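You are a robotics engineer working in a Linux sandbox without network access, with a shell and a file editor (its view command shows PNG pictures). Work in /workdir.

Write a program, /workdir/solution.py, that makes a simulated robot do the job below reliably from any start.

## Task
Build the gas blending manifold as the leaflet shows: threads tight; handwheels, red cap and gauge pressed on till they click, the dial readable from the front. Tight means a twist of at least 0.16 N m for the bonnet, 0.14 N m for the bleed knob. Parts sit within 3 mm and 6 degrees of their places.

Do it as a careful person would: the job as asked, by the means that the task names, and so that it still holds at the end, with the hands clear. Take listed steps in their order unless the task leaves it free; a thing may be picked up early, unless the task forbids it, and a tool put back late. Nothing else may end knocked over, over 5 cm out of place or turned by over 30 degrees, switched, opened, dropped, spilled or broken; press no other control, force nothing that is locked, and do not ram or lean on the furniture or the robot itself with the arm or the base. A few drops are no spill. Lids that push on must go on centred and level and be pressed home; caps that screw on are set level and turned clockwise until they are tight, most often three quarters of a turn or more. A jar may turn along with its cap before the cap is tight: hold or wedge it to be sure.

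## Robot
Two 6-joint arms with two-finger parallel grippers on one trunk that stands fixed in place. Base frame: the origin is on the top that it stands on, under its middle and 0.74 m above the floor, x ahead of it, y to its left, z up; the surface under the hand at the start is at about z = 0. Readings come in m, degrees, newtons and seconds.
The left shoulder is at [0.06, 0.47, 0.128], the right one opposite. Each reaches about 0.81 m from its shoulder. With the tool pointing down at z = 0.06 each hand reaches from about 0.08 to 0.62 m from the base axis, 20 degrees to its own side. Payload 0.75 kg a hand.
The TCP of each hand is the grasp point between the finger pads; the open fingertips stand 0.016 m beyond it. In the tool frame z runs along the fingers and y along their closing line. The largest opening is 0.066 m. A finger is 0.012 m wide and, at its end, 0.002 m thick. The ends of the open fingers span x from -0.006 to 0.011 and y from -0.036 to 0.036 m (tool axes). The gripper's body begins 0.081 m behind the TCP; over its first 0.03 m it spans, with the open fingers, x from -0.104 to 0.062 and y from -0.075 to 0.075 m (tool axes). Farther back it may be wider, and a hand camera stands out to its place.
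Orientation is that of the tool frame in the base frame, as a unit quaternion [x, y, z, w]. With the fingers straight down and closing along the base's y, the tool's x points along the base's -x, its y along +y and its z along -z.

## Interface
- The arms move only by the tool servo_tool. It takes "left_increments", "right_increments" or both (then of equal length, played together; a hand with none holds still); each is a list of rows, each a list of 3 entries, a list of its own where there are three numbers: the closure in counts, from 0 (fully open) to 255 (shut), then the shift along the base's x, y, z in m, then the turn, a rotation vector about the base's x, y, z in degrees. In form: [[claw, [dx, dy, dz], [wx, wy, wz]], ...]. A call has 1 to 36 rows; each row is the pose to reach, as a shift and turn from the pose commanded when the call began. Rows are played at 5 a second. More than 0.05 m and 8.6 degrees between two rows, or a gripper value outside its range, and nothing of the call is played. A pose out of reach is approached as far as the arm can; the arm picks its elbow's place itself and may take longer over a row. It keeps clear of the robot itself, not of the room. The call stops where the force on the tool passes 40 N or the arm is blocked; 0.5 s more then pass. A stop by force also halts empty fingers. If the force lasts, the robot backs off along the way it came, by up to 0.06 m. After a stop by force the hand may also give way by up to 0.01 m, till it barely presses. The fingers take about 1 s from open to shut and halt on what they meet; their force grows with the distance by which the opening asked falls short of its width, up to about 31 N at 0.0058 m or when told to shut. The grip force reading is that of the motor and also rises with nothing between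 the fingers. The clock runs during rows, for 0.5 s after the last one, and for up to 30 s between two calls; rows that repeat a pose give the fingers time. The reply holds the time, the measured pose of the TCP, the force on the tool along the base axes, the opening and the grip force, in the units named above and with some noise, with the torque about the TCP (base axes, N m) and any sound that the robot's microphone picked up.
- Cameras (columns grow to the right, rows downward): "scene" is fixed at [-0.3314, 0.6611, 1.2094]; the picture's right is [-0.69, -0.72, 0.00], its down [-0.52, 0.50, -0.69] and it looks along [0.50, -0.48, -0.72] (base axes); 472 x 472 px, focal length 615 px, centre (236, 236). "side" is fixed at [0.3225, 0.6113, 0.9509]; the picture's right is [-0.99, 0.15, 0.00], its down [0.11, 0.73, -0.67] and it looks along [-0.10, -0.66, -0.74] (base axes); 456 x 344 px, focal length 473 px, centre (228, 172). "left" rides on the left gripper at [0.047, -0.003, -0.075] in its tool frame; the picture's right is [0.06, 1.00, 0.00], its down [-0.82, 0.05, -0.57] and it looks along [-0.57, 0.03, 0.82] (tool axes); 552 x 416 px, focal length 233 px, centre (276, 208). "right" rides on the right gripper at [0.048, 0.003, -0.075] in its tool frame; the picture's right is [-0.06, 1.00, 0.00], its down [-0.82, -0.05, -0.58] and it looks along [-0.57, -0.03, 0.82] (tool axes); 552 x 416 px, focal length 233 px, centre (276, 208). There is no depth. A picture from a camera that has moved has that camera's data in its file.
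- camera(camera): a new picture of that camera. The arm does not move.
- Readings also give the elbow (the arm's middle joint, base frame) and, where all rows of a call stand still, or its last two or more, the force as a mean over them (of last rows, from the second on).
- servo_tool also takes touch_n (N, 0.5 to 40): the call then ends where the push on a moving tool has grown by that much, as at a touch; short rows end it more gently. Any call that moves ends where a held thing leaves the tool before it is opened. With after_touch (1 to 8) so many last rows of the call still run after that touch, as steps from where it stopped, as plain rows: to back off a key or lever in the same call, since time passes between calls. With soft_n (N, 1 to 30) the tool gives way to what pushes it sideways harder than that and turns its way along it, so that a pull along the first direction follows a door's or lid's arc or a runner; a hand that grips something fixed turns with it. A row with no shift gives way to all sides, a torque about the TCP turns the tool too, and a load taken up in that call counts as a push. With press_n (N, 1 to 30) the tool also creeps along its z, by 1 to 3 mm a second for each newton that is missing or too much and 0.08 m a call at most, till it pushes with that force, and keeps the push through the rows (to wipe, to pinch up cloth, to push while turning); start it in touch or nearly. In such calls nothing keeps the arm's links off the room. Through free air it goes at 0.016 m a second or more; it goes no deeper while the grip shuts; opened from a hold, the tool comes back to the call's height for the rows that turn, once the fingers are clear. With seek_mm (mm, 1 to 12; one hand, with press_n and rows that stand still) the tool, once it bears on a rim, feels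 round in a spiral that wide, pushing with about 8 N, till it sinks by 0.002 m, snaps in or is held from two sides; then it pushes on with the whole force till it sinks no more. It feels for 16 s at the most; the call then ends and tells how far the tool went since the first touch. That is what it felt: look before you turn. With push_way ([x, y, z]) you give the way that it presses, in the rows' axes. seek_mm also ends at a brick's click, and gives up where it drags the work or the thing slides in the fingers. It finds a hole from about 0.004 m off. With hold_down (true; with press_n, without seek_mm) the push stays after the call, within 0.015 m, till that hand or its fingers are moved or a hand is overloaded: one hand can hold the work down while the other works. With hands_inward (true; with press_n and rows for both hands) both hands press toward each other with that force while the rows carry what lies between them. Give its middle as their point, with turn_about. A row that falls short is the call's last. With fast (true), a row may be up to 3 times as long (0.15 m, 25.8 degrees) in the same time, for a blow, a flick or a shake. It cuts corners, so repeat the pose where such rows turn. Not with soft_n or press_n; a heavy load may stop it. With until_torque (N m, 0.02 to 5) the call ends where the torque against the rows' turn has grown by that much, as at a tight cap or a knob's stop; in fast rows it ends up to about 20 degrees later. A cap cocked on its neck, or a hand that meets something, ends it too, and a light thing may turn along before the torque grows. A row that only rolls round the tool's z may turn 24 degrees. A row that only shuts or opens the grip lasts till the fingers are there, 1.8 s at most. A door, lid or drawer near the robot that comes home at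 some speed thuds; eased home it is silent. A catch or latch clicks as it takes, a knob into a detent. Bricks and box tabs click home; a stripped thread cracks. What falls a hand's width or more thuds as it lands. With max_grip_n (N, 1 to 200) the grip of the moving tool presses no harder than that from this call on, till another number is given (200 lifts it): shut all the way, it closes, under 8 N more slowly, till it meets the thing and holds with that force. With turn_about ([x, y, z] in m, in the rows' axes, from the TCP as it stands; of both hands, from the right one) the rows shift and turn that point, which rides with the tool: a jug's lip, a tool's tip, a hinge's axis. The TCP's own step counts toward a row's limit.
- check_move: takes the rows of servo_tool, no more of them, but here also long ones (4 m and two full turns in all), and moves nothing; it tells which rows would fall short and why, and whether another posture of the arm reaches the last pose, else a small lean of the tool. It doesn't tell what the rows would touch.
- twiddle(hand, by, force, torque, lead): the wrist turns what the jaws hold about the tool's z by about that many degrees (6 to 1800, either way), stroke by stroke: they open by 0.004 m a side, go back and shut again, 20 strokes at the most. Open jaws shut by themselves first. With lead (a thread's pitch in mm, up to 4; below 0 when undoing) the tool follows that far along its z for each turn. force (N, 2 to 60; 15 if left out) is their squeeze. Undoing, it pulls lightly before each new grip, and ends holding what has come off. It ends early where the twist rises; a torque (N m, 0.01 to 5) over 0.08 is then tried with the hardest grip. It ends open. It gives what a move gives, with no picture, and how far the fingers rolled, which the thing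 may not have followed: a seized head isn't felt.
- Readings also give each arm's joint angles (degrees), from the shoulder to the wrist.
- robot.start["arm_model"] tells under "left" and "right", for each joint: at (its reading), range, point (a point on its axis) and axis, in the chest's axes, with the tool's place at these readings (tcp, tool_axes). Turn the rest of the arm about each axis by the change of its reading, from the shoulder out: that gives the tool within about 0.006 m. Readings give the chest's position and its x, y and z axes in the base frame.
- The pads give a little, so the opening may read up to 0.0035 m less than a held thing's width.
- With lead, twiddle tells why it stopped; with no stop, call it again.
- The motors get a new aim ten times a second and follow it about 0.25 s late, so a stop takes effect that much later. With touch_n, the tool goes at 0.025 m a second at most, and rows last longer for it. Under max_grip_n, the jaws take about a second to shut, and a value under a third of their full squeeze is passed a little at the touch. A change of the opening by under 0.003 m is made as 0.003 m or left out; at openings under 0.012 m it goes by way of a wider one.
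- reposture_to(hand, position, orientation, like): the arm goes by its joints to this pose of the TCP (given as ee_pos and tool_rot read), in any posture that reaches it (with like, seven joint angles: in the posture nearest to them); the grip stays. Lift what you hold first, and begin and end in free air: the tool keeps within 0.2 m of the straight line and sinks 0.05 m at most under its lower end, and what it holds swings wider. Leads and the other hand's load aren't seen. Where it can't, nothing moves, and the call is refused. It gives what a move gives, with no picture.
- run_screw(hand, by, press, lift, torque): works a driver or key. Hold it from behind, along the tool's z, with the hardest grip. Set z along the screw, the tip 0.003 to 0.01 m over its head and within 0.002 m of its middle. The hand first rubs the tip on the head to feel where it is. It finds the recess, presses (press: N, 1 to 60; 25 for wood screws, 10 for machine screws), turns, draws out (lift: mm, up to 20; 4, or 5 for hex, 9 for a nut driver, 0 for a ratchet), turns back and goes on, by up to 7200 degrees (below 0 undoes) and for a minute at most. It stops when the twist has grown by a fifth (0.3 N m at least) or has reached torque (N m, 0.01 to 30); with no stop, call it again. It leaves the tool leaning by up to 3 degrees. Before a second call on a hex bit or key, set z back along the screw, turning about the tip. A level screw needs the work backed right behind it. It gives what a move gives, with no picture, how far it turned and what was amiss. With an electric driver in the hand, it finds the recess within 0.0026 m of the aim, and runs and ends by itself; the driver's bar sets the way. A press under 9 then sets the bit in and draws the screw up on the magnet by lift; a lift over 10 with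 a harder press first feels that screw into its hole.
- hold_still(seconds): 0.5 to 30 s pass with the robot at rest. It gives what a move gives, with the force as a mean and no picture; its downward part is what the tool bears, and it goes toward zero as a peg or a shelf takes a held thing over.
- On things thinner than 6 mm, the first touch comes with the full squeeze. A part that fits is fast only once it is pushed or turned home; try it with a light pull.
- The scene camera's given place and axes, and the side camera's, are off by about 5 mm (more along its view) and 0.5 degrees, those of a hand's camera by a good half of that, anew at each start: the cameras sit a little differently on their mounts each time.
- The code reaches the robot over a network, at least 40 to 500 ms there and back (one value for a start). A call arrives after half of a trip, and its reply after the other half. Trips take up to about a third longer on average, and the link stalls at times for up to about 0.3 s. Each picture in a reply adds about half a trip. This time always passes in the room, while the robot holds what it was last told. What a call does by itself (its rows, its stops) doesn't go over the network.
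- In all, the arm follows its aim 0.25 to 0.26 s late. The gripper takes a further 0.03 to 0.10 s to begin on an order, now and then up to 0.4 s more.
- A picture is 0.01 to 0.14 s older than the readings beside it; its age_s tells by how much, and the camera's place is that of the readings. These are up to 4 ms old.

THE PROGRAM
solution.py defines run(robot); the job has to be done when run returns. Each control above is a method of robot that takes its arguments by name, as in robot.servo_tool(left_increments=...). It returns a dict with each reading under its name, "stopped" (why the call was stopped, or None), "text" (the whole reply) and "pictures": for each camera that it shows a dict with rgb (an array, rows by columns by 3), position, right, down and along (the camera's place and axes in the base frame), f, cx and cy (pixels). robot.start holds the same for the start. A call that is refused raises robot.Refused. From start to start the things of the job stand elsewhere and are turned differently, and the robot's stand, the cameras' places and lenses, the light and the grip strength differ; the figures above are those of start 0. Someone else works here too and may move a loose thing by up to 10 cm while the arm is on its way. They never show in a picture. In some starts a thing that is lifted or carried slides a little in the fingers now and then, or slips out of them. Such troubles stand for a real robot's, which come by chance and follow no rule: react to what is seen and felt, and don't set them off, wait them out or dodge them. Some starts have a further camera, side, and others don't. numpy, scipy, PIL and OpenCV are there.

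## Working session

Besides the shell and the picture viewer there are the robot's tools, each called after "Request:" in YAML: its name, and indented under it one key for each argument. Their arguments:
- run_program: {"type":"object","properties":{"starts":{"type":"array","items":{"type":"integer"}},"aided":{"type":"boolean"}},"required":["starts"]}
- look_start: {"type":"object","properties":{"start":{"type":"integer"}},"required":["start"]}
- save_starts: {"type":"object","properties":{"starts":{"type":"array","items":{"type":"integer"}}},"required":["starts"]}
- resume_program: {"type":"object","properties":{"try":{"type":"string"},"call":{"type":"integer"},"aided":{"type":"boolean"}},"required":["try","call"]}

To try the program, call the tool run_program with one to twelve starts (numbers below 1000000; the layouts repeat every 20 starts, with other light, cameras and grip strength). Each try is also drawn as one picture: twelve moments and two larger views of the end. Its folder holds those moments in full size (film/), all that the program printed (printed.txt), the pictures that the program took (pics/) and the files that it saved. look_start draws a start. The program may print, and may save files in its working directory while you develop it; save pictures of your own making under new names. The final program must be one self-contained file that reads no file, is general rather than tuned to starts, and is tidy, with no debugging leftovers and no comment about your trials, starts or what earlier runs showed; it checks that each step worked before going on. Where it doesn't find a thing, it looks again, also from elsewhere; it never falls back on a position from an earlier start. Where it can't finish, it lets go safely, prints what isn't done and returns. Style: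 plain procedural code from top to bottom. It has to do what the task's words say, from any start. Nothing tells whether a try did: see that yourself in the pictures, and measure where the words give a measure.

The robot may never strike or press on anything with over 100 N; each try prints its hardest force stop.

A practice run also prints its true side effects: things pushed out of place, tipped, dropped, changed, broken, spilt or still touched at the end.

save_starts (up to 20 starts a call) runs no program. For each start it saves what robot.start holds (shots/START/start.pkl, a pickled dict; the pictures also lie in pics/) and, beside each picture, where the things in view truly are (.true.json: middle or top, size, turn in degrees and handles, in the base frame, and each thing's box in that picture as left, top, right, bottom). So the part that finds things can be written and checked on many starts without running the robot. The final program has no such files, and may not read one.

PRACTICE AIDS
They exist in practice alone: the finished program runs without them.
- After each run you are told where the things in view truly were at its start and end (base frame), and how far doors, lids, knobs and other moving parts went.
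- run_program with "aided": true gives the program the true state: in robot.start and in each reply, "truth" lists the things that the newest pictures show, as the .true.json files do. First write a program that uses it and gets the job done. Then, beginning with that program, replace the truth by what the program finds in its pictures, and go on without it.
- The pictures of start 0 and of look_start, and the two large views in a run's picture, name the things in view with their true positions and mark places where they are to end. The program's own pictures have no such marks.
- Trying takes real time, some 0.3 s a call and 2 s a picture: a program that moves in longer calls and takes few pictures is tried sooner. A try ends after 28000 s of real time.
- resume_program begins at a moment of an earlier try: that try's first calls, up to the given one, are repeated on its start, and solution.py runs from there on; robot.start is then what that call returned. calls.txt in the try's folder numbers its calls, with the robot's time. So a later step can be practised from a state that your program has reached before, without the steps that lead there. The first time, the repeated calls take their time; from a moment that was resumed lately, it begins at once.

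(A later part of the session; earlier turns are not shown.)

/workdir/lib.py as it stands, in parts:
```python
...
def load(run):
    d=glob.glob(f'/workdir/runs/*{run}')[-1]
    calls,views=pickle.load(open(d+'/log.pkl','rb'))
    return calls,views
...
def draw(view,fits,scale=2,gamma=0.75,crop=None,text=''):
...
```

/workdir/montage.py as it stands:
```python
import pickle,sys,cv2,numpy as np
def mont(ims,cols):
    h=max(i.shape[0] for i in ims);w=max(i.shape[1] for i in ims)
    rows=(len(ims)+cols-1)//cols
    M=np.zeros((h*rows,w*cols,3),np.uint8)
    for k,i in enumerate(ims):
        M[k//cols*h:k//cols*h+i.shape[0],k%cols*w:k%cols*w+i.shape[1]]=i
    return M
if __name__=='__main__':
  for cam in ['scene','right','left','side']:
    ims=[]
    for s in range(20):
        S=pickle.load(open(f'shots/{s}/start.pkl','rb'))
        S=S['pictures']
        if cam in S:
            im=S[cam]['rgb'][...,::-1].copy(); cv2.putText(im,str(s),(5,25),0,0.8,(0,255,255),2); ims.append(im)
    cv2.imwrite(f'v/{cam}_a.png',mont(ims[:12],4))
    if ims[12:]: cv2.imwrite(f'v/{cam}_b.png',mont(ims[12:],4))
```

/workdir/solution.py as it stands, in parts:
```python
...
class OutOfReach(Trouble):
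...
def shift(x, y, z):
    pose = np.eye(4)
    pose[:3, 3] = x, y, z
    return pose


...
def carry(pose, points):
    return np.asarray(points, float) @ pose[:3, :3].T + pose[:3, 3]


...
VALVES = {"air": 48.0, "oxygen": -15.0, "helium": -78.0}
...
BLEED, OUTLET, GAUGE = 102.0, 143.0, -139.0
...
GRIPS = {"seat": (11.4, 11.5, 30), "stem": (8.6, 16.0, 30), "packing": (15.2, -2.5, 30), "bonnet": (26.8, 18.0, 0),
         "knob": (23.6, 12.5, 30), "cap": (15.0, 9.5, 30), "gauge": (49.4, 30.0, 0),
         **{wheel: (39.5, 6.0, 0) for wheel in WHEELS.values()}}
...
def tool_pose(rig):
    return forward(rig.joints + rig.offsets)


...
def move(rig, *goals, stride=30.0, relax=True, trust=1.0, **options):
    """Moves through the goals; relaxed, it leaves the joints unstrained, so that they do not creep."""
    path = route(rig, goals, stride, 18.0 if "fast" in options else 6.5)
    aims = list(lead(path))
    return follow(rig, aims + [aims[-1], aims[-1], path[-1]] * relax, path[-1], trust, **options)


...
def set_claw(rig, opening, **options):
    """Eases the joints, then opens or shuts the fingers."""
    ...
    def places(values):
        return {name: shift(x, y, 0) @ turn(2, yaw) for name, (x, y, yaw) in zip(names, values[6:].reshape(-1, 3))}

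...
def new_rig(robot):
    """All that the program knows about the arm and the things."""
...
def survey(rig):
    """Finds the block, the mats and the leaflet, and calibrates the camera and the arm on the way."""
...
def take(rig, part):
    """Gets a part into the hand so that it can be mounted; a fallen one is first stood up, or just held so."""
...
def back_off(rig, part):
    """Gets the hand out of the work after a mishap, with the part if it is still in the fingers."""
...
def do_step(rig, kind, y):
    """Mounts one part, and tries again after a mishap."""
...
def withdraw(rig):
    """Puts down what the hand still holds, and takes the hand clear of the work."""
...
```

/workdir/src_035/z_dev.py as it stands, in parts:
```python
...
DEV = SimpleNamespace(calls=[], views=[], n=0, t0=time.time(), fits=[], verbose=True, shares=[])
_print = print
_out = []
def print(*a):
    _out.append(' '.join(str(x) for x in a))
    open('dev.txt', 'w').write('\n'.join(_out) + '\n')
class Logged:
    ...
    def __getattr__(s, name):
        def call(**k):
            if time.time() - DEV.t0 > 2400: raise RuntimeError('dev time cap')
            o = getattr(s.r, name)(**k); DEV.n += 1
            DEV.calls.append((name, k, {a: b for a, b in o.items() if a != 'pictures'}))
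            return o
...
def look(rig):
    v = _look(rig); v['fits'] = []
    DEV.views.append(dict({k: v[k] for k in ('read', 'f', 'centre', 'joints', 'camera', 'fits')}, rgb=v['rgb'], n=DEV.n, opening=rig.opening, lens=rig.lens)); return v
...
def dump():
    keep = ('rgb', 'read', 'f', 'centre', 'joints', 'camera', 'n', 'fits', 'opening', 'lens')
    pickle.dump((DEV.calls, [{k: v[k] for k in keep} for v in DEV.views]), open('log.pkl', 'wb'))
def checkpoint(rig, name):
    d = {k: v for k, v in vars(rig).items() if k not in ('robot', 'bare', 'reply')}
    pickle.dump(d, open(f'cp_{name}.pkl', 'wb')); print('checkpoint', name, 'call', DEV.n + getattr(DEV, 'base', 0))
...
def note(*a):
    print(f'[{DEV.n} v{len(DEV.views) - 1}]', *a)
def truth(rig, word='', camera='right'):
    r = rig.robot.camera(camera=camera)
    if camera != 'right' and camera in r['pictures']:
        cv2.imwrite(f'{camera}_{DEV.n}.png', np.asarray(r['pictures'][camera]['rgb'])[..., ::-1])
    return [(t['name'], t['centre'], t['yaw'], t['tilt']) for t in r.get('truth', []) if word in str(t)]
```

View /workdir/v/a.png

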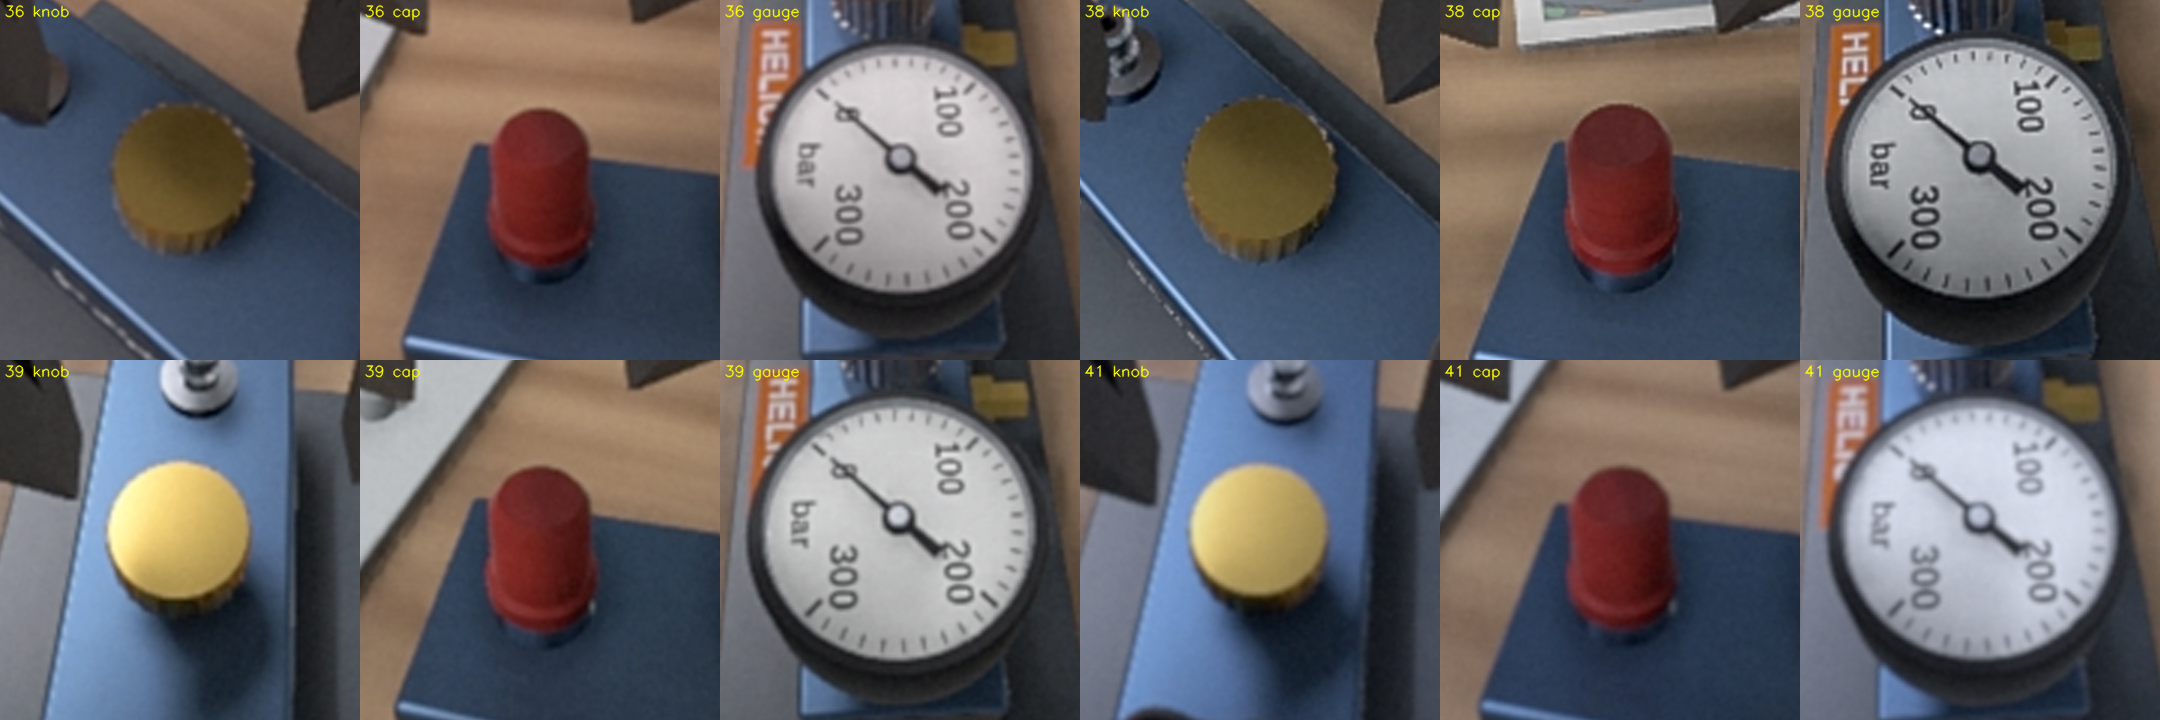

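```bash
cd /workdir; cp solution.py final_035.py; cmp final_035.py runs/036_start38/solution.py && echo same; cat > x18.py <<'E'
def main(robot):
    global mount, PATIENCE
    PATIENCE = 1e9
    rig = new_rig(robot)
    rnd = np.random.default_rng(int(abs(robot.start['pictures']['scene']['position'][0]) * 1e6) + 5)
    survey(rig); checkpoint(rig, 'survey'); results = DEV.results = []
    real_mount = mount
    rig.parts = [rig.parts[i] for i in rnd.permutation(len(rig.parts))]
    kinds = ['bonnet', 'gauge'] if rnd.random() < 0.4 else ['gauge', 'bonnet']
    for kind in kinds:
        y = GAUGE if kind == 'gauge' else VALVES['air']
        part = next(p for p in rig.parts if p.kind == kind)
        pocket = part.pose.copy(); mat = part.holder
        mount = lambda rig, part, y: take(rig, part)
        ok = 'ok'
        do_step(rig, kind, y)
        for n in range(3):
            pose = tool_pose(rig); foot = (pose @ part.pose)[:3, 3]
            goal = carry(rig.places[mat] @ pocket, (*rnd.normal(0, 1.5, 2), rnd.uniform(25, 95)))
            way = goal - foot
            move(rig, shift(*way[:2], 0) @ pose, shift(*way) @ pose)
            set_claw(rig, GRIPS[kind][0] + 4); set_claw(rig, 0); note('SABOTAGE', kind, goal); checkpoint(rig, f'drop{kind}{n}')
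            t0 = rig.reply['t']; back_off(rig, part); note('TRUTH', truth(rig, kind, 'scene'))
            try: do_step(rig, kind, y); ok = 'ok'
            except Trouble as e: ok = 'FAIL ' + str(e)
            note('RESULT', kind, ok, rig.reply['t'] - t0, truth(rig, kind))
            results.append((kind[:1], ok[:24], round(rig.reply['t'] - t0))); dump()
            if ok != 'ok': break
        mount = real_mount
        if ok == 'ok':
            try: do_step(rig, kind, y); results.append('mounted')
            except Trouble as e: results.append('NOT mounted')
        for p in rig.parts:
            if p.holder == 'hand': set_claw(rig, 60); p.holder = None
            if p.holder is None or p.kind == kind and p.stray: p.holder = 'gone'; p.in_place = True
    withdraw(rig); look(rig)
def run(robot):
    try:
        main(Logged(robot))
    except Exception:
        import traceback; print(traceback.format_exc())
    note('END', getattr(DEV, 'results', None)); dump(); _print(_out[-1][-300:], 'real time', round(time.time() - DEV.t0))
    raise SystemError('practice build')
E
sed -i 's/DEV.t0 > 2400/DEV.t0 > 2700/' src/z_dev.py; ./build.sh x18.py
```

```text
same
```

Request:
run_program:
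  starts: [2,5,8,12,15,18]
  aided: true

```text
start 2: the program crashed; ended at 1214 s after 429 calls; force stops 0; side effects: none; picture: runs/037_start2/film.png
truly, at the start (base frame, m): manifold block middle [0.294, -0.24, 0.033], turned -94.0 degrees; valve seat middle [0.248, 0.1, 0.017], turned -90.0 degrees; valve stem middle [0.306, 0.1, 0.024], turned -90.0 degrees; stem packing middle [0.366, 0.1, 0.02], turned -90.0 degrees; valve seat middle [0.248, 0.045, 0.017], turned -90.0 degrees; valve stem middle [0.306, 0.045, 0.024], turned -90.0 degrees; stem packing middle [0.366, 0.045, 0.02], turned -90.0 degrees; valve seat middle [0.248, -0.01, 0.017], turned -90.0 degrees; valve stem middle [0.306, -0.01, 0.024], turned -90.0 degrees; stem packing middle [0.366, -0.01, 0.02], turned -90.0 degrees; bonnet middle [0.248, -0.473, 0.025], turned -90.0 degrees; black handwheel middle [0.312, -0.535, 0.018], turned -90.0 degrees; bonnet middle [0.248, -0.535, 0.025], turned -90.0 degrees; green handwheel middle [0.312, -0.597, 0.018], turned -90.0 degrees; bonnet middle [0.248, -0.597, 0.025], turned -90.0 degrees; orange handwheel middle [0.312, -0.473, 0.018], turned -90.0 degrees
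truly, at the end (base frame, m): manifold block middle [0.294, -0.24, 0.033], turned -94.0 degrees; valve seat middle [0.248, 0.1, 0.017], turned -90.0 degrees; valve stem middle [0.306, 0.1, 0.024], turned -90.0 degrees; stem packing middle [0.366, 0.1, 0.02], turned -90.0 degrees; valve seat middle [0.248, 0.045, 0.017], turned -90.0 degrees; valve stem middle [0.306, 0.045, 0.024], turned -90.0 degrees; stem packing middle [0.366, 0.045, 0.02], turned -90.0 degrees; valve seat middle [0.248, -0.01, 0.017], turned -90.0 degrees; valve stem middle [0.306, -0.01, 0.024], turned -90.0 degrees; stem packing middle [0.366, -0.01, 0.02], turned -90.0 degrees; bonnet middle [0.248, -0.473, 0.025], turned -90.0 degrees; black handwheel middle [0.312, -0.535, 0.018], turned -90.0 degrees; bonnet middle [0.247, -0.545, 0.025], turned -90.0 degrees; green handwheel middle [0.312, -0.597, 0.018], turned -90.0 degrees; bonnet middle [0.248, -0.597, 0.025], turned -90.0 degrees; orange handwheel middle [0.312, -0.473, 0.018], turned -90.0 degrees
[429 v121] END [('g', 'ok', 199), ('g', 'ok', 201), ('g', 'ok', 610), 'mounted', ('b', 'ok', 64)] real time 2718
Traceback (most recent call last):
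  File "solution.py", line 1734, in run
    raise SystemError('practice build')
SystemError: practice build

start 5: the program crashed; ended at 1056 s after 259 calls; force stops 0; side effects: none; picture: runs/037_start5/film.png
truly, at the start (base frame, m): manifold block middle [0.323, -0.24, 0.033], turned -90.0 degrees; valve seat middle [0.248, 0.1, 0.017], turned -90.0 degrees; valve stem middle [0.306, 0.1, 0.024], turned -90.0 degrees; stem packing middle [0.366, 0.1, 0.02], turned -90.0 degrees; valve seat middle [0.248, 0.045, 0.017], turned -90.0 degrees; valve stem middle [0.306, 0.045, 0.024], turned -90.0 degrees; stem packing middle [0.366, 0.045, 0.02], turned -90.0 degrees; valve seat middle [0.248, -0.01, 0.017], turned -90.0 degrees; valve stem middle [0.306, -0.01, 0.024], turned -90.0 degrees; stem packing middle [0.366, -0.01, 0.02], turned -90.0 degrees; bonnet middle [0.248, -0.473, 0.025], turned -90.0 degrees; black handwheel middle [0.312, -0.535, 0.018], turned -90.0 degrees; bonnet middle [0.248, -0.535, 0.025], turned -90.0 degrees; green handwheel middle [0.312, -0.597, 0.018], turned -90.0 degrees; bonnet middle [0.248, -0.597, 0.025], turned -90.0 degrees; orange handwheel middle [0.312, -0.473, 0.018], turned -90.0 degrees
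truly, at the end (base frame, m): manifold block middle [0.323, -0.24, 0.033], turned -90.0 degrees; valve seat middle [0.248, 0.1, 0.017], turned -90.0 degrees; valve stem middle [0.306, 0.1, 0.024], turned -90.0 degrees; stem packing middle [0.366, 0.1, 0.02], turned -90.0 degrees; valve seat middle [0.248, 0.045, 0.017], turned -90.0 degrees; valve stem middle [0.306, 0.045, 0.024], turned -90.0 degrees; stem packing middle [0.366, 0.045, 0.02], turned -90.0 degrees; valve seat middle [0.248, -0.01, 0.017], turned -90.0 degrees; valve stem middle [0.306, -0.01, 0.024], turned -90.0 degrees; bonnet middle [0.323, -0.192, 0.064], turned 52.0 degrees; black handwheel middle [0.312, -0.535, 0.018], turned -90.0 degrees; bonnet middle [0.248, -0.535, 0.025], turned -90.0 degrees; green handwheel middle [0.312, -0.597, 0.018], turned -90.0 degrees; bonnet middle [0.248, -0.597, 0.025], turned -90.0 degrees; orange handwheel middle [0.312, -0.473, 0.018], turned -90.0 degrees; bleed knob middle [0.412, 0.08, 0.019], turned -90.0 degrees
[259 v73] END [('b', 'ok', 73), ('b', 'ok', 74), ('b', 'ok', 23), 'mounted'] real time 2759
Traceback (most recent call last):
  File "solution.py", line 1734, in run
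    raise SystemError('practice build')
SystemError: practice build

start 8: the program crashed; ended at 992 s after 385 calls; force stops 0; side effects: none; picture: runs/037_start8/film.png
truly, at the start (base frame, m): manifold block middle [0.32, -0.238, 0.033], turned -102.0 degrees; valve seat middle [0.248, 0.1, 0.017], turned -90.0 degrees; valve stem middle [0.306, 0.1, 0.024], turned -90.0 degrees; stem packing middle [0.366, 0.1, 0.02], turned -90.0 degrees; valve seat middle [0.248, 0.045, 0.017], turned -90.0 degrees; valve stem middle [0.306, 0.045, 0.024], turned -90.0 degrees; stem packing middle [0.366, 0.045, 0.02], turned -90.0 degrees; valve seat middle [0.248, -0.01, 0.017], turned -90.0 degrees; valve stem middle [0.306, -0.01, 0.024], turned -90.0 degrees; stem packing middle [0.366, -0.01, 0.02], turned -90.0 degrees; bonnet middle [0.248, -0.473, 0.025], turned -90.0 degrees; black handwheel middle [0.312, -0.535, 0.018], turned -90.0 degrees; bonnet middle [0.248, -0.535, 0.025], turned -90.0 degrees; green handwheel middle [0.312, -0.597, 0.018], turned -90.0 degrees; bonnet middle [0.248, -0.597, 0.025], turned -90.0 degrees; orange handwheel middle [0.312, -0.473, 0.018], turned -90.0 degrees
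truly, at the end (base frame, m): manifold block middle [0.32, -0.238, 0.033], turned -102.0 degrees; valve seat middle [0.248, 0.1, 0.017], turned -90.0 degrees; valve stem middle [0.306, 0.1, 0.024], turned -90.0 degrees; stem packing middle [0.366, 0.1, 0.02], turned -90.0 degrees; valve seat middle [0.248, 0.045, 0.017], turned -90.0 degrees; valve stem middle [0.306, 0.045, 0.024], turned -90.0 degrees; stem packing middle [0.366, 0.045, 0.02], turned -90.0 degrees; valve seat middle [0.248, -0.01, 0.017], turned -90.0 degrees; valve stem middle [0.306, -0.01, 0.024], turned -90.0 degrees; stem packing middle [0.366, -0.01, 0.02], turned -90.0 degrees; bonnet middle [0.248, -0.473, 0.025], turned -90.0 degrees; black handwheel middle [0.312, -0.535, 0.018], turned -90.0 degrees; bonnet middle [0.33, -0.191, 0.064], turned 39.0 degrees; green handwheel middle [0.312, -0.597, 0.018], turned -90.0 degrees; bonnet middle [0.248, -0.597, 0.025], turned -90.0 degrees; orange handwheel middle [0.312, -0.473, 0.018], turned -90.0 degrees
[385 v102] END [('g', 'ok', 267), ('g', 'ok', 176), ('g', 'ok', 163), 'mounted', ('b', 'ok', 63), ('b', 'ok', 21), ('b', 'ok', 64), 'mounted'] real time 2156
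Traceback (most recent call last):
  File "solution.py", line 1734, in run
    raise SystemError('practice build')
SystemError: practice build

start 12: the program crashed; ended at 859 s after 337 calls; force stops 0; side effects: none; picture: runs/037_start12/film.png
truly, at the start (base frame, m): manifold block middle [0.343, -0.242, 0.033], turned -84.0 degrees; valve seat middle [0.248, 0.1, 0.017], turned -90.0 degrees; valve stem middle [0.306, 0.1, 0.024], turned -90.0 degrees; stem packing middle [0.366, 0.1, 0.02], turned -90.0 degrees; valve seat middle [0.248, 0.045, 0.017], turned -90.0 degrees; valve stem middle [0.306, 0.045, 0.024], turned -90.0 degrees; stem packing middle [0.366, 0.045, 0.02], turned -90.0 degrees; valve seat middle [0.248, -0.01, 0.017], turned -90.0 degrees; valve stem middle [0.306, -0.01, 0.024], turned -90.0 degrees; stem packing middle [0.366, -0.01, 0.02], turned -90.0 degrees; bonnet middle [0.248, -0.473, 0.025], turned -90.0 degrees; black handwheel middle [0.312, -0.535, 0.018], turned -90.0 degrees; bonnet middle [0.248, -0.535, 0.025], turned -90.0 degrees; green handwheel middle [0.312, -0.597, 0.018], turned -90.0 degrees; bonnet middle [0.248, -0.597, 0.025], turned -90.0 degrees; orange handwheel middle [0.312, -0.473, 0.018], turned -90.0 degrees
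truly, at the end (base frame, m): manifold block middle [0.343, -0.242, 0.033], turned -84.0 degrees; valve seat middle [0.248, 0.1, 0.017], turned -90.0 degrees; valve stem middle [0.306, 0.1, 0.024], turned -90.0 degrees; stem packing middle [0.366, 0.1, 0.02], turned -90.0 degrees; valve seat middle [0.248, 0.045, 0.017], turned -90.0 degrees; valve stem middle [0.306, 0.045, 0.024], turned -90.0 degrees; stem packing middle [0.366, 0.045, 0.02], turned -90.0 degrees; valve seat middle [0.248, -0.01, 0.017], turned -90.0 degrees; valve stem middle [0.306, -0.01, 0.024], turned -90.0 degrees; stem packing middle [0.366, -0.01, 0.02], turned -90.0 degrees; bonnet middle [0.248, -0.473, 0.025], turned -90.0 degrees; black handwheel middle [0.31, -0.535, 0.018], turned -89.0 degrees; bonnet middle [0.248, -0.535, 0.025], turned -90.0 degrees; green handwheel middle [0.312, -0.597, 0.018], turned -90.0 degrees; bonnet middle [0.338, -0.194, 0.064], turned 56.0 degrees; orange handwheel middle [0.312, -0.473, 0.018], turned -90.0 degrees
[337 v87] END [('g', 'ok', 186), ('g', 'ok', 177), ('g', 'ok', 176), 'mounted', ('b', 'ok', 23), ('b', 'ok', 24), ('b', 'ok', 22), 'mounted'] real time 1904
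Traceback (most recent call last):
  File "solution.py", line 1734, in run
    raise SystemError('practice build')
SystemError: practice build

start 15: the program crashed; ended at 1110 s after 364 calls; force stops 0; side effects: none; picture: runs/037_start15/film.png
truly, at the start (base frame, m): manifold block middle [0.306, -0.238, 0.033], turned -92.0 degrees; valve seat middle [0.248, 0.1, 0.017], turned -90.0 degrees; valve stem middle [0.306, 0.1, 0.024], turned -90.0 degrees; stem packing middle [0.366, 0.1, 0.02], turned -90.0 degrees; valve seat middle [0.248, 0.045, 0.017], turned -90.0 degrees; valve stem middle [0.306, 0.045, 0.024], turned -90.0 degrees; stem packing middle [0.366, 0.045, 0.02], turned -90.0 degrees; valve seat middle [0.248, -0.01, 0.017], turned -90.0 degrees; valve stem middle [0.306, -0.01, 0.024], turned -90.0 degrees; stem packing middle [0.366, -0.01, 0.02], turned -90.0 degrees; bonnet middle [0.248, -0.473, 0.025], turned -90.0 degrees; black handwheel middle [0.312, -0.535, 0.018], turned -90.0 degrees; bonnet middle [0.248, -0.535, 0.025], turned -90.0 degrees; green handwheel middle [0.312, -0.597, 0.018], turned -90.0 degrees; bonnet middle [0.248, -0.597, 0.025], turned -90.0 degrees; orange handwheel middle [0.312, -0.473, 0.018], turned -90.0 degrees
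truly, at the end (base frame, m): manifold block middle [0.306, -0.238, 0.033], turned -92.0 degrees; valve seat middle [0.248, 0.1, 0.017], turned -90.0 degrees; valve stem middle [0.306, 0.1, 0.024], turned -90.0 degrees; stem packing middle [0.366, 0.1, 0.02], turned -90.0 degrees; valve seat middle [0.248, 0.045, 0.017], turned -90.0 degrees; valve stem middle [0.306, 0.045, 0.024], turned -90.0 degrees; stem packing middle [0.366, 0.045, 0.02], turned -90.0 degrees; valve seat middle [0.248, -0.01, 0.017], turned -90.0 degrees; valve stem middle [0.306, -0.01, 0.024], turned -90.0 degrees; stem packing middle [0.366, -0.01, 0.02], turned -90.0 degrees; bonnet middle [0.281, -0.505, 0.025], turned -92.0 degrees; black handwheel middle [0.312, -0.535, 0.018], turned -90.0 degrees; bonnet middle [0.248, -0.535, 0.025], turned -90.0 degrees; green handwheel middle [0.312, -0.597, 0.018], turned -90.0 degrees; bonnet middle [0.248, -0.597, 0.025], turned -90.0 degrees; orange handwheel middle [0.312, -0.473, 0.018], turned -90.0 degrees
[364 v107] END [('g', 'ok', 196), ('g', 'ok', 164), ('g', 'ok', 207), 'mounted', ('b', 'ok', 65), ('b', 'ok', 66)] real time 2754
Traceback (most recent call last):
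  File "solution.py", line 1734, in run
    raise SystemError('practice build')
SystemError: practice build

start 18: the program crashed; ended at 931 s after 368 calls; force stops 0; side effects: none; picture: runs/037_start18/film.png
truly, at the start (base frame, m): manifold block middle [0.304, -0.241, 0.033], turned -104.0 degrees; valve seat middle [0.248, 0.1, 0.017], turned -90.0 degrees; valve stem middle [0.306, 0.1, 0.024], turned -90.0 degrees; stem packing middle [0.366, 0.1, 0.02], turned -90.0 degrees; valve seat middle [0.248, 0.045, 0.017], turned -90.0 degrees; valve stem middle [0.306, 0.045, 0.024], turned -90.0 degrees; stem packing middle [0.366, 0.045, 0.02], turned -90.0 degrees; valve seat middle [0.248, -0.01, 0.017], turned -90.0 degrees; valve stem middle [0.306, -0.01, 0.024], turned -90.0 degrees; stem packing middle [0.366, -0.01, 0.02], turned -90.0 degrees; bonnet middle [0.248, -0.473, 0.025], turned -90.0 degrees; black handwheel middle [0.312, -0.535, 0.018], turned -90.0 degrees; bonnet middle [0.248, -0.535, 0.025], turned -90.0 degrees; green handwheel middle [0.312, -0.597, 0.018], turned -90.0 degrees; bonnet middle [0.248, -0.597, 0.025], turned -90.0 degrees; orange handwheel middle [0.312, -0.473, 0.018], turned -90.0 degrees
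truly, at the end (base frame, m): manifold block middle [0.304, -0.241, 0.033], turned -104.0 degrees; valve seat middle [0.248, 0.1, 0.017], turned -90.0 degrees; valve stem middle [0.306, 0.1, 0.024], turned -90.0 degrees; stem packing middle [0.366, 0.1, 0.02], turned -90.0 degrees; valve seat middle [0.248, 0.045, 0.017], turned -90.0 degrees; valve stem middle [0.306, 0.045, 0.024], turned -90.0 degrees; stem packing middle [0.366, 0.045, 0.02], turned -90.0 degrees; valve seat middle [0.248, -0.01, 0.017], turned -90.0 degrees; valve stem middle [0.306, -0.01, 0.024], turned -90.0 degrees; stem packing middle [0.366, -0.01, 0.02], turned -90.0 degrees; bonnet middle [0.316, -0.194, 0.064], turned 3.0 degrees; black handwheel middle [0.312, -0.535, 0.018], turned -90.0 degrees; bonnet middle [0.248, -0.535, 0.025], turned -90.0 degrees; green handwheel middle [0.311, -0.597, 0.018], turned -90.0 degrees; bonnet middle [0.248, -0.597, 0.025], turned -90.0 degrees; orange handwheel middle [0.335, -0.492, 0.018], turned -89.0 degrees
[368 v98] END [('g', 'ok', 178), ('g', 'ok', 162), ('g', 'ok', 170), 'mounted', ('b', 'ok', 84), ('b', 'ok', 24), ('b', 'ok', 68), 'mounted'] real time 2221
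Traceback (most recent call last):
  File "solution.py", line 1734, in run
    raise SystemError('practice build')
SystemError: practice build
```

```bash
cd /workdir; cp final_035.py solution.py; grep -n "Mishap\|agreed\|SABOT\|=====\|in hand\|BLOCKED\|PASSED\|closed\|RESULT\|TRUTH\|Error" runs/037_start5/dev.txt | cut -c1-220 | tail -32; echo; tail -30 runs/037_start5/dev.txt | cut -c1-200; echo; for s in 2 15 18; do echo == $s; grep -n "Mishap\|SABOT\|RESULT\|TRUTH" runs/037_start$s/dev.txt | cut -c1-170; done
```

```text
11:[24] t=49.2 closed pos [ 249.64 -477.21   43.29] F [1.41, 0.14, -0.06] M [0.08, -0.14, -0.06] w 25.2 26.1 
13:[25 v11] in hand [ 0.25  0.   -1.18 -0.    0.44  0.2 ] 0.36424986618787614
14:[29 v11] SABOTAGE bonnet [ 247.99 -474.71   48.28]
16:[32 v11] TRUTH [('bonnet', [0.245, -0.471, 0.025], -89.0, 0), ('bonnet', [0.248, -0.535, 0.025], -90.0, 0), ('bonnet', [0.248, -0.597, 0.025], -90.0, 0)]
28:[42 v15]   agreed [(0.72, '', 0, 117, 25), (0.72, '', 0, -145, 25), (0.66, 'P', 3, -153, 24), (0.65, 'P', 1, -154, 25), (0.62, 'P', 3, 117, 24), (0.58, 'P', 7, 162, 22), (0.57, 'P', 7, 178, 23)]
37:[51] t=127.6 closed pos [ 247.58 -475.8    41.68] F [2.39, -0.22, -0.49] M [-0.03, -0.11, -0.02] w 25.2 26.2 
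39:[52 v19] in hand [-0.62 -0.   -0.05 -0.    0.33  0.09] -0.0014026666668627286
40:[54 v19] RESULT bonnet ok 73.00000000000001 [('bonnet', [0.245, -0.471, 0.142], -89.0, 0), ('bonnet', [0.248, -0.535, 0.025], -90.0, 0), ('bonnet', [0.248, -0.597, 0.025], -90.0, 0)]
41:[57 v19] SABOTAGE bonnet [ 245.97 -474.23   74.71]
43:[60 v19] TRUTH [('bonnet', [0.244, -0.471, 0.025], -89.0, 0), ('bonnet', [0.248, -0.535, 0.025], -90.0, 0), ('bonnet', [0.248, -0.597, 0.025], -90.0, 0)]
55:[70 v23]   agreed [(0.72, '', 0, 111, 25), (0.71, '', 0, -149, 25), (0.65, 'P', 1, 105, 25), (0.63, 'P', 1, -144, 24), (0.62, 'P', 3, 115, 24), (0.57, 'P', 6, -173, 22), (0.56, 'P', 7, 159, 22)]
65:[80] t=207.4 closed pos [ 246.63 -474.3    41.88] F [1.32, -0.58, -0.2] M [-0.01, -0.12, 0.0] w 25.2 26.4 
67:[81 v27] in hand [-0.71 -0.   -0.62 -0.    0.32  0.2 ] -0.10231547103481375
68:[83 v27] RESULT bonnet ok 73.70000000000002 [('bonnet', [0.245, -0.47, 0.143], -89.0, 1), ('bonnet', [0.248, -0.535, 0.025], -90.0, 0), ('bonnet', [0.248, -0.597, 0.025], -90.0, 0)]
69:[86 v27] SABOTAGE bonnet [ 250.   -477.12   63.3 ]
71:[89 v27] TRUTH [('bonnet', [0.249, -0.474, 0.025], -90.0, 0), ('bonnet', [0.248, -0.535, 0.025], -90.0, 0), ('bonnet', [0.248, -0.597, 0.025], -90.0, 0)]
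83:[100] t=235.9 closed pos [ 249.82 -478.05   43.07] F [1.57, 0.2, -0.37] M [-0.09, -0.08, 0.07] w 25.2 25.9 
85:[101 v32] in hand [ 1.49  0.   -1.05  0.   -0.2   0.  ] 0.5738366644736459
86:[103 v32] RESULT bonnet ok 22.599999999999994 [('bonnet', [0.251, -0.474, 0.142], -89.0, 1), ('bonnet', [0.248, -0.535, 0.025], -90.0, 0), ('bonnet', [0.248, -0.597, 0.025], -90.0, 0)]
104:[119 v34] PASSED bonnet 0 [ 0.17  0.06 51.82]
127:[158] t=367.6 closed pos [ 387.34 -536.65   54.46] F [-0.45, -0.39, -0.19] M [0.04, -0.08, -0.02] w 48.4 25.8 
129:[159 v39] in hand [ 0.2   0.   -0.84  0.   -0.08  0.08] 89.92381672255743
130:[163 v39] SABOTAGE gauge [ 387.13 -539.03   40.75]
132:[166 v39] TRUTH []
144:[176 v43]   agreed [(0.79, '', 90, -96, 33), (0.79, '', 90, -96, 33), (0.78, '', 90, -99, 33), (0.73, 'P', 91, -96, 34), (0.72, 'P', 91, -96, 34), (0.63, '', 90, 82, 33), (0.63, '', 90, 86, 33)]
153:[185] t=458.0 closed pos [ 376.19 -588.79   38.9 ] F [-0.08, -0.07, -0.21] M [-0.04, 0.07, 0.12] w 49.0 25.6 
155:[186 v47] in hand [-0.37  0.    0.07  0.    0.41 -0.5 ] 0.5492137545174813
176:[209 v52]   agreed [(0.42, '', 0, 156, 43), (0.37, 'P', 1, 154, 43), (0.37, 'P', 1, 149, 43), (0.37, 'P', 1, 163, 43), (0.36, 'P', 1, 167, 43), (0.31, 'P', 23, 152, 43), (0.3, 'P', 20, 169, 45)]
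202:[228 v60]   agreed [(0.3, '', 60, -2, 37), (0.29, '', 60, -1, 37), (0.26, '', 60, -1, 37), (0.26, '', 60, 10, 37), (0.25, '', 60, 0, 37), (0.23, 'P', 108, 179, 37), (0.23, 'P', 108, 179, 36)]
214:[239 v64]   agreed [(0.27, 'P', 132, -90, 24), (0.27, '', 60, 88, 27), (0.26, '', 60, 88, 27), (0.26, '', 60, 90, 27), (0.25, 'P', 134, -90, 22), (0.23, 'P', 125, -89, 28), (0.23, 'P', 125, -89, 26)]
281:    if time.time() - DEV.t0 > 2700: raise RuntimeError('dev time cap')
283:RuntimeError: dev time cap

                                 ~~~~^^^^^^^^^^^
  File "solution.py", line 1371, in take
    review(rig, part)
    ~~~~~~^^^^^^^^^^^
  File "solution.py", line 1250, in review
    find(rig, other)
    ~~~~^^^^^^^^^^^^
  File "solution.py", line 1163, in find
    pose = search(rig, part)
  File "solution.py", line 1138, in search
    view = mask_known(rig, overlook(rig, cells[0], 290))
                           ~~~~~~~~^^^^^^^^^^^^^^^^^^^^
  File "solution.py", line 940, in overlook
    travel(rig, raised(goal), goal)
    ~~~~~~^^^^^^^^^^^^^^^^^^^^^^^^^
  File "solution.py", line 623, in travel
    return move(rig, *stations, *goals)
  File "solution.py", line 580, in move
    return follow(rig, aims + [aims[-1], aims[-1], path[-1]] * relax, path[-1], trust, **options)
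  File "solution.py", line 562, in follow
    reply = play_rows(rig, some, **options)
  File "solution.py", line 530, in play_rows
    return take_reading(rig, rig.robot.servo_tool(right_increments=rows, **options))
                             ~~~~~~~~~~~~~~~~~~~~^^^^^^^^^^^^^^^^^^^^^^^^^^^^^^^^^^
  File "solution.py", line 1651, in call
    if time.time() - DEV.t0 > 2700: raise RuntimeError('dev time cap')
                                    ^^^^^^^^^^^^^^^^^^^^^^^^^^^^^^^^^^
RuntimeError: dev time cap

[259 v73] END [('b', 'ok', 73), ('b', 'ok', 74), ('b', 'ok', 23), 'mounted']

== 2
14:[30 v11] SABOTAGE gauge [ 390.96 -531.72   87.02]
16:[32 v11] TRUTH []
79:[90 v30] RESULT gauge ok 198.8 []
80:[93 v30] SABOTAGE gauge [ 389.55 -534.69   97.48]
82:[95 v30] TRUTH []
145:[154 v49] RESULT gauge ok 200.7 []
146:[157 v49] SABOTAGE gauge [ 389.45 -532.68   52.52]
148:[160 v49] TRUTH []
341:[356 v104] RESULT gauge ok 609.5999999999999 []
375:[392 v111] SABOTAGE bonnet [ 252.07 -527.56   69.44]
377:[395 v111] TRUTH [('bonnet', [0.248, -0.473, 0.025], -90.0, 0), ('bonnet', [0.249, -0.53, 0.025], -90.0, 0), ('bonnet', [0.248, -0.597, 0.025], -90.0, 0)]
402:[418 v119] RESULT bonnet ok 63.600000000000136 [('bonnet', [0.248, -0.473, 0.025], -90.0, 0), ('bonnet', [0.25, -0.53, 0.142], -90.0, 1), ('bonnet', [0.248, -0.597, 0
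403:[421 v119] SABOTAGE bonnet [ 251.21 -533.07   80.66]
405:[424 v119] TRUTH [('bonnet', [0.248, -0.473, 0.025], -90.0, 0), ('bonnet', [0.247, -0.545, 0.025], -90.0, 0), ('bonnet', [0.248, -0.597, 0.025], -90.0, 0)]
== 15
14:[29 v11] SABOTAGE gauge [ 382.9  -531.44   90.49]
16:[31 v11] TRUTH []
78:[91 v29] RESULT gauge ok 195.7 []
79:[94 v29] SABOTAGE gauge [ 385.83 -530.47   97.8 ]
81:[96 v29] TRUTH []
139:[151 v46] RESULT gauge ok 163.90000000000003 []
140:[154 v46] SABOTAGE gauge [ 385.6  -528.76   35.88]
142:[157 v46] TRUTH []
204:[217 v65] RESULT gauge ok 207.10000000000002 []
238:[252 v72] SABOTAGE bonnet [ 249.23 -463.9    96.54]
240:[254 v72] TRUTH [('bonnet', [0.25, -0.469, 0.025], -91.0, 0), ('bonnet', [0.248, -0.535, 0.025], -90.0, 0), ('bonnet', [0.248, -0.597, 0.025], -90.0, 0)]
265:[277 v80] RESULT bonnet ok 64.70000000000005 [('bonnet', [0.252, -0.469, 0.144], -91.0, 1), ('bonnet', [0.248, -0.535, 0.025], -90.0, 0), ('bonnet', [0.248, -0.597, 0
266:[280 v80] SABOTAGE bonnet [ 242.78 -470.06   77.1 ]
268:[283 v80] TRUTH [('bonnet', [0.244, -0.475, 0.025], -91.0, 0), ('bonnet', [0.248, -0.535, 0.025], -90.0, 0), ('bonnet', [0.248, -0.597, 0.025], -90.0, 0)]
292:[305 v88] RESULT bonnet ok 65.90000000000009 [('bonnet', [0.246, -0.475, 0.145], -91.0, 1), ('bonnet', [0.248, -0.535, 0.025], -90.0, 0), ('bonnet', [0.248, -0.597, 0
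293:[308 v88] SABOTAGE bonnet [ 243.69 -470.52   50.27]
295:[311 v88] TRUTH [('bonnet', [0.245, -0.474, 0.025], -91.0, 0), ('bonnet', [0.248, -0.535, 0.025], -90.0, 0), ('bonnet', [0.248, -0.597, 0.025], -90.0, 0)]
== 18
14:[30 v11] SABOTAGE gauge [ 385.83 -541.38   95.14]
16:[32 v11] TRUTH []
73:[86 v28] RESULT gauge ok 178.3 []
74:[89 v28] SABOTAGE gauge [ 385.88 -542.23   53.1 ]
76:[92 v28] TRUTH []
131:[144 v45] RESULT gauge ok 161.6 []
132:[147 v45] SABOTAGE gauge [ 386.8  -543.8    90.25]
134:[149 v45] TRUTH []
190:[201 v62] RESULT gauge ok 169.5 []
224:[236 v69] SABOTAGE bonnet [ 251.73 -479.34   49.4 ]
226:[239 v69] TRUTH [('bonnet', [0.249, -0.473, 0.025], -89.0, 0), ('bonnet', [0.248, -0.535, 0.025], -90.0, 0), ('bonnet', [0.248, -0.597, 0.025], -90.0, 0)]
236:Mishap: the orange wheel is not where it was.
260:[272 v81] RESULT bonnet ok 84.10000000000002 [('bonnet', [0.25, -0.472, 0.143], -89.0, 1), ('bonnet', [0.248, -0.535, 0.025], -90.0, 0), ('bonnet', [0.248, -0.597, 0.
261:[275 v81] SABOTAGE bonnet [ 249.12 -477.99   60.63]
263:[278 v81] TRUTH [('bonnet', [0.247, -0.474, 0.025], -89.0, 0), ('bonnet', [0.248, -0.535, 0.025], -90.0, 0), ('bonnet', [0.248, -0.597, 0.025], -90.0, 0)]
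279:[293 v86] RESULT bonnet ok 24.09999999999991 [('bonnet', [0.247, -0.474, 0.142], -89.0, 1), ('bonnet', [0.248, -0.535, 0.025], -90.0, 0), ('bonnet', [0.248, -0.597, 0
280:[296 v86] SABOTAGE bonnet [ 251.25 -481.52   55.87]
282:[299 v86] TRUTH [('bonnet', [0.251, -0.473, 0.025], -93.0, 0), ('bonnet', [0.248, -0.535, 0.025], -90.0, 0), ('bonnet', [0.248, -0.597, 0.025], -90.0, 0)]
306:[321 v94] RESULT bonnet ok 67.60000000000002 [('bonnet', [0.25, -0.472, 0.143], -92.0, 1), ('bonnet', [0.248, -0.535, 0.025], -90.0, 0), ('bonnet', [0.248, -0.597, 0.
```

```bash
cd /workdir; sed -n 155,182p runs/037_start5/dev.txt | cut -c1-250; echo; sed -n 148,341p runs/037_start2/dev.txt | grep -n "agreed\|in hand\|closed\|Mishap" | cut -c1-220; for s in 2 8 12 15 18; do grep "agreed" runs/037_start$s/dev.txt | cut -c1-100 | grep ", 4[0-9])\|, 3[0-9])" | awk '{print $4,$5,$6}' | tr '\n' ' '; echo; done; cat > t57.py <<'E'
from lib import *
calls,views=load('037_start5')
ims=[draw(views[i],[],1,0.8,text=f'v{i}') for i in (44,47,48,49,50,51,52,53)]
cv2.imwrite('v/a.png',mont(ims,4))
E
python t57.py
```

```text
[186 v47] in hand [-0.37  0.    0.07  0.    0.41 -0.5 ] 0.5492137545174813
[187 v47]   chose 2 of which risk 0 at [ 388.87 -594.76   54.35] yaw 0 lean 42 [ -33.   -4.  144.   81.   21. -106.] 67.4
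[190 v48] sight manifold mat 0.76/101 [ 0.51  0.67  0.14 -0.16  0.3   0.01]
[190 v48]   fit gauge 0.57/187 [ 0.4  -0.   -0.59  0.    1.48 -0.  ] -45
[191 v48]   down [-0.5   0.13 13.34] [0.2, -1.1, 2.6] [-0.3   0.42] 
[192 v48]   down [-0.51 -0.96  4.36] [0.3, -0.9, 2.8] [-0.03  0.43] 
[193 v48]   down [-0.49 -0.36  2.23] [1.1, 0.0, 2.7] [-0.12  0.1 ] 
[194 v48]   down [-0.85  0.07  0.5 ] [0.8, -0.2, 2.6] [0.05 0.01] 
[195 v48]   down [ 0.02 -0.17 -0.2 ] [-0.8, 0.7, 4.2] [ 0.06 -0.09] 
[196 v48]   down [ 0.8  -0.39 -0.21] [-1.9, 0.6, 7.0] [ 0.06 -0.33] 
[198 v48]   chose 0 of which risk 0 at [ 399.71 -541.92  124.8 ] yaw -12 lean 0 [-12.   1. 109.  -0.  70.   0.] 66
[201 v49] sight manifold mat 0.73/192 [ 0.73 -1.11 -0.14 -0.05 -0.07  0.05]
[201 v49]   fit gauge 0.02/292 [ 0.06 -0.08  0.   -0.   -0.    0.  ] -1
[201 v49]   chose 0 of which risk 0 at [ 382.03 -589.47  209.2 ] yaw -20 lean 0 [-20.  -3.  97.   0.  86.   0.] 66
[204 v50]   spotted [(0.84, [397.0, -596.0, 43.0], 0), (0.84, [397.0, -596.0, 43.0], 0), (0.45, [400.0, -597.0, 35.0], 60), (0.43, [398.0, -597.0, 35.0], 60), (0.43, [398.0, -597.0, 35.0], 60)]
[204 v50]   chose 0 of which risk 0 at [ 410.3  -600.96  124.93] yaw -20 lean 0 [-20.   6. 103.  -0.  71.   0.] 66
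[206 v51]   spotted [(0.76, [397.0, -596.0, 43.0], 0), (0.37, [412.0, -607.0, 33.0], 90), (0.32, [397.0, -592.0, 35.0], 60), (0.3, [397.0, -595.0, 35.0], 60), (0.3, [412.0, -611.0, 33.0], 90)]
[206 v51]   spotted [(0.77, [397.0, -596.0, 43.0], 1), (0.76, [397.0, -596.0, 43.0], 1), (0.76, [397.0, -596.0, 43.0], 1), (0.76, [397.0, -596.0, 43.0], 1), (0.64, [399.0, -597.0, 43.0], 23)]
[206 v51]   chose 0 of which risk 0 at [ 402.2  -567.42  120.76] yaw -100 lean 30 [  0.   6. 110. -31.  74. 112.] 66
[209 v52]   spotted [(0.33, [392.0, -593.0, 33.0], 90), (0.31, [412.0, -582.0, 33.0], 90), (0.31, [386.0, -590.0, 33.0], 90), (0.3, [392.0, -591.0, 33.0], 90), (0.28, [412.0, -589.0, 33.0], 90)]
[209 v52]   spotted [(0.33, [412.0, -582.0, 32.0], 91), (0.33, [392.0, -593.0, 33.0], 90), (0.31, [386.0, -591.0, 32.0], 90), (0.31, [392.0, -590.0, 33.0], 91), (0.3, [412.0, -590.0, 30.0], 89)]
[209 v52]   agreed [(0.42, '', 0, 156, 43), (0.37, 'P', 1, 154, 43), (0.37, 'P', 1, 149, 43), (0.37, 'P', 1, 163, 43), (0.36, 'P', 1, 167, 43), (0.31, 'P', 23, 152, 43), (0.3, 'P', 20, 169, 45)]
[209 v52]   spotted [(0.9, [397.0, -596.0, 46.0], 2), (0.89, [397.0, -596.0, 46.0], 2), (0.89, [397.0, -596.0, 46.0], 2), (0.89, [397.0, -596.0, 46.0], 2), (0.81, [397.0, -596.0, 41.0], 179)]
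[209 v52]   chose 0 of which risk 0 at [ 311.34 -602.93  209.2 ] yaw -28 lean 0 [-28. -14. 109.  -0.  85.   0.] 66
[212 v53]   spotted [(0.34, [225.0, -744.0, 25.0], 90), (0.33, [333.0, -424.0, 27.0], 60), (0.33, [240.0, -755.0, 27.0], 60), (0.32, [233.0, -749.0, 27.0], 60), (0.31, [245.0, -736.0, 27.0], 60)]
[212 v53]   spotted [(0.58, [349.0, -409.0, 28.0], 72), (0.46, [257.0, -544.0, 33.0], 89), (0.41, [256.0, -751.0, 25.0], 105), (0.39, [257.0, -549.0, 33.0], 91), (0.35, [261.0, -713.0, 27.0], 70)]
[212 v53]   chose 40 of which risk 0 at [ 362.87 -406.29  110.01] yaw 12 lean 0 [ 12.  -5. 119.   0.  66.   0.] 66
[214 v54]   spotted [(0.34, [337.0, -418.0, 25.0], 90), (0.33, [337.0, -417.0, 25.0], 90), (0.23, [335.0, -409.0, 36.0], 90), (0.21, [329.0, -397.0, 74.0], 60), (0.2, [330.0, -399.0, 74.0], 60)]

13:[170 v53]   agreed [(0.36, '', 90, 177, 36), (0.29, '', 90, 178, 36), (0.29, 'P', 77, -4, 40), (0.29, '', 90, -3, 36), (0.28, 'P', 76, -3, 31), (0.28, 'P', 100, 176, 32), (0.28, '', 90, -2, 36)]
20:[176 v55]   agreed [(0.66, '', 90, -123, 33), (0.62, '', 90, 56, 33), (0.62, '', 90, 54, 33), (0.61, '', 90, 55, 33), (0.61, 'P', 92, 55, 35), (0.61, 'P', 92, 56, 36), (0.59, 'P', 88, -124, 35)]
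29:[185] t=575.2 closed pos [ 417.76 -515.09   45.42] F [0.31, 0.14, -0.42] M [-0.04, 0.02, 0.01] w 48.9 26.5 
31:[186 v59] in hand [ 0.35  0.   -0.97 -0.    0.46  0.17] -180.16624227867902
53:[210 v64]   agreed [(0.88, '', 180, 7, 18), (0.87, '', 180, -81, 18), (0.82, 'P', 179, -65, 20), (0.82, 'P', 179, -71, 20), (0.82, 'P', 179, -66, 20), (0.82, 'P', 179, 19, 21), (0.81, 'P', 179, 10, 21)]
62:[219] t=675.4 closed pos [ 405.86 -482.24   30.67] F [-4.88, 1.24, 0.09] M [-0.04, 0.03, 0.03] w 48.9 27.1 
64:[220 v68] in hand [-0.35 -0.1  -0.47 -0.17 -0.24 -0.21] -134.78876939030954
84:[243 v73]   agreed [(0.6, 'P', 92, -90, 33), (0.6, 'P', 95, -90, 35), (0.59, 'P', 95, -90, 35), (0.59, 'P', 91, 89, 34), (0.59, 'P', 91, 89, 34), (0.59, '', 90, 89, 33), (0.59, 'P', 90, 89, 35)]
94:[253] t=776.8 closed pos [ 405.68 -482.14   45.4 ] F [-0.76, 0.54, -0.03] M [0.12, 0.09, 0.06] w 48.6 26.5 
96:[254 v77] in hand [ 0.59  0.05 -0.    0.09 -0.08 -0.16] -177.36136821350857
117:[277 v82]   agreed [(0.88, '', 180, 7, 19), (0.87, '', 180, -81, 18), (0.82, 'P', 179, -69, 20), (0.82, 'P', 179, -68, 20), (0.82, 'P', 179, -75, 20), (0.82, 'P', 179, -72, 20), (0.81, 'P', 179, 22, 21)]
126:[286] t=878.3 closed pos [ 403.84 -482.53   29.82] F [0.15, -0.01, 0.1] M [-0.06, 0.04, -0.01] w 48.6 26.4 
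128:[287 v86] in hand [ 0.42 -0.13 -0.91 -0.21 -0.13  0.1 ] -135.10160307079133
149:[310 v91]   agreed [(0.75, '', 90, 96, 33), (0.73, 'P', 88, 90, 34), (0.72, '', 90, -89, 33), (0.66, 'P', 91, -90, 34), (0.65, 'P', 94, -90, 35), (0.65, 'P', 94, -90, 35), (0.63, '', 90, 84, 33)]
158:[319] t=977.8 closed pos [ 397.51 -469.82   45.46] F [-2.2, -1.46, -0.12] M [0.11, -0.09, 0.16] w 48.9 26.7 
160:[320 v95] in hand [ 0.25  0.01  3.34  0.02 -1.09  1.71] -181.7082902135558
181:[343 v100]   agreed [(0.78, '', 0, 178, 43), (0.78, '', 0, -98, 43), (0.77, '', 0, 83, 43), (0.73, 'P', 1, -106, 44), (0.73, 'P', 1, -110, 44), (0.73, 'P', 1, -170, 44), (0.73, 'P', 1, -102, 44)]
191:[353] t=1079.8 closed pos [ 396.65 -479.04   54.35] F [0.18, 0.29, -0.41] M [-0.06, -0.17, 0.02] w 48.6 27.5 
193:[354 v104] in hand [-0.65 -0.    0.4   0.   -0.03  0.27] 89.73360767900539
[(0.32, '', 90, [(0.69, '', 60, [(0.82, '', 0, [(0.31, '', 90, [(0.79, '', 60, [(0.8, '', 0, [(0.36, '', 90, [(0.66, '', 90, [(0.6, 'P', 92, [(0.75, '', 90, [(0.78, '', 0, 
[(0.59, '', 90, [(0.81, '', 60, [(0.85, '', 0, [(0.79, '', 60, [(0.81, '', 0, [(0.73, 'P', 25, [(0.85, '', 0, 
[(0.61, 'P', 78, [(0.81, '', 0, [(0.77, '', 60, [(0.8, '', 0, [(0.71, '', 60, [(0.8, '', 0, 
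[(0.69, '', 60, [(0.78, '', 0, [(0.76, '', 60, [(0.78, '', 0, [(0.45, '', 90, [(0.78, 'P', 25, [(0.8, '', 0, [(0.4, 'P', 107, 
[(0.81, '', 60, [(0.82, '', 0, [(0.63, '', 60, [(0.86, '', 0, [(0.75, 'P', 26, [(0.85, '', 0, 
```

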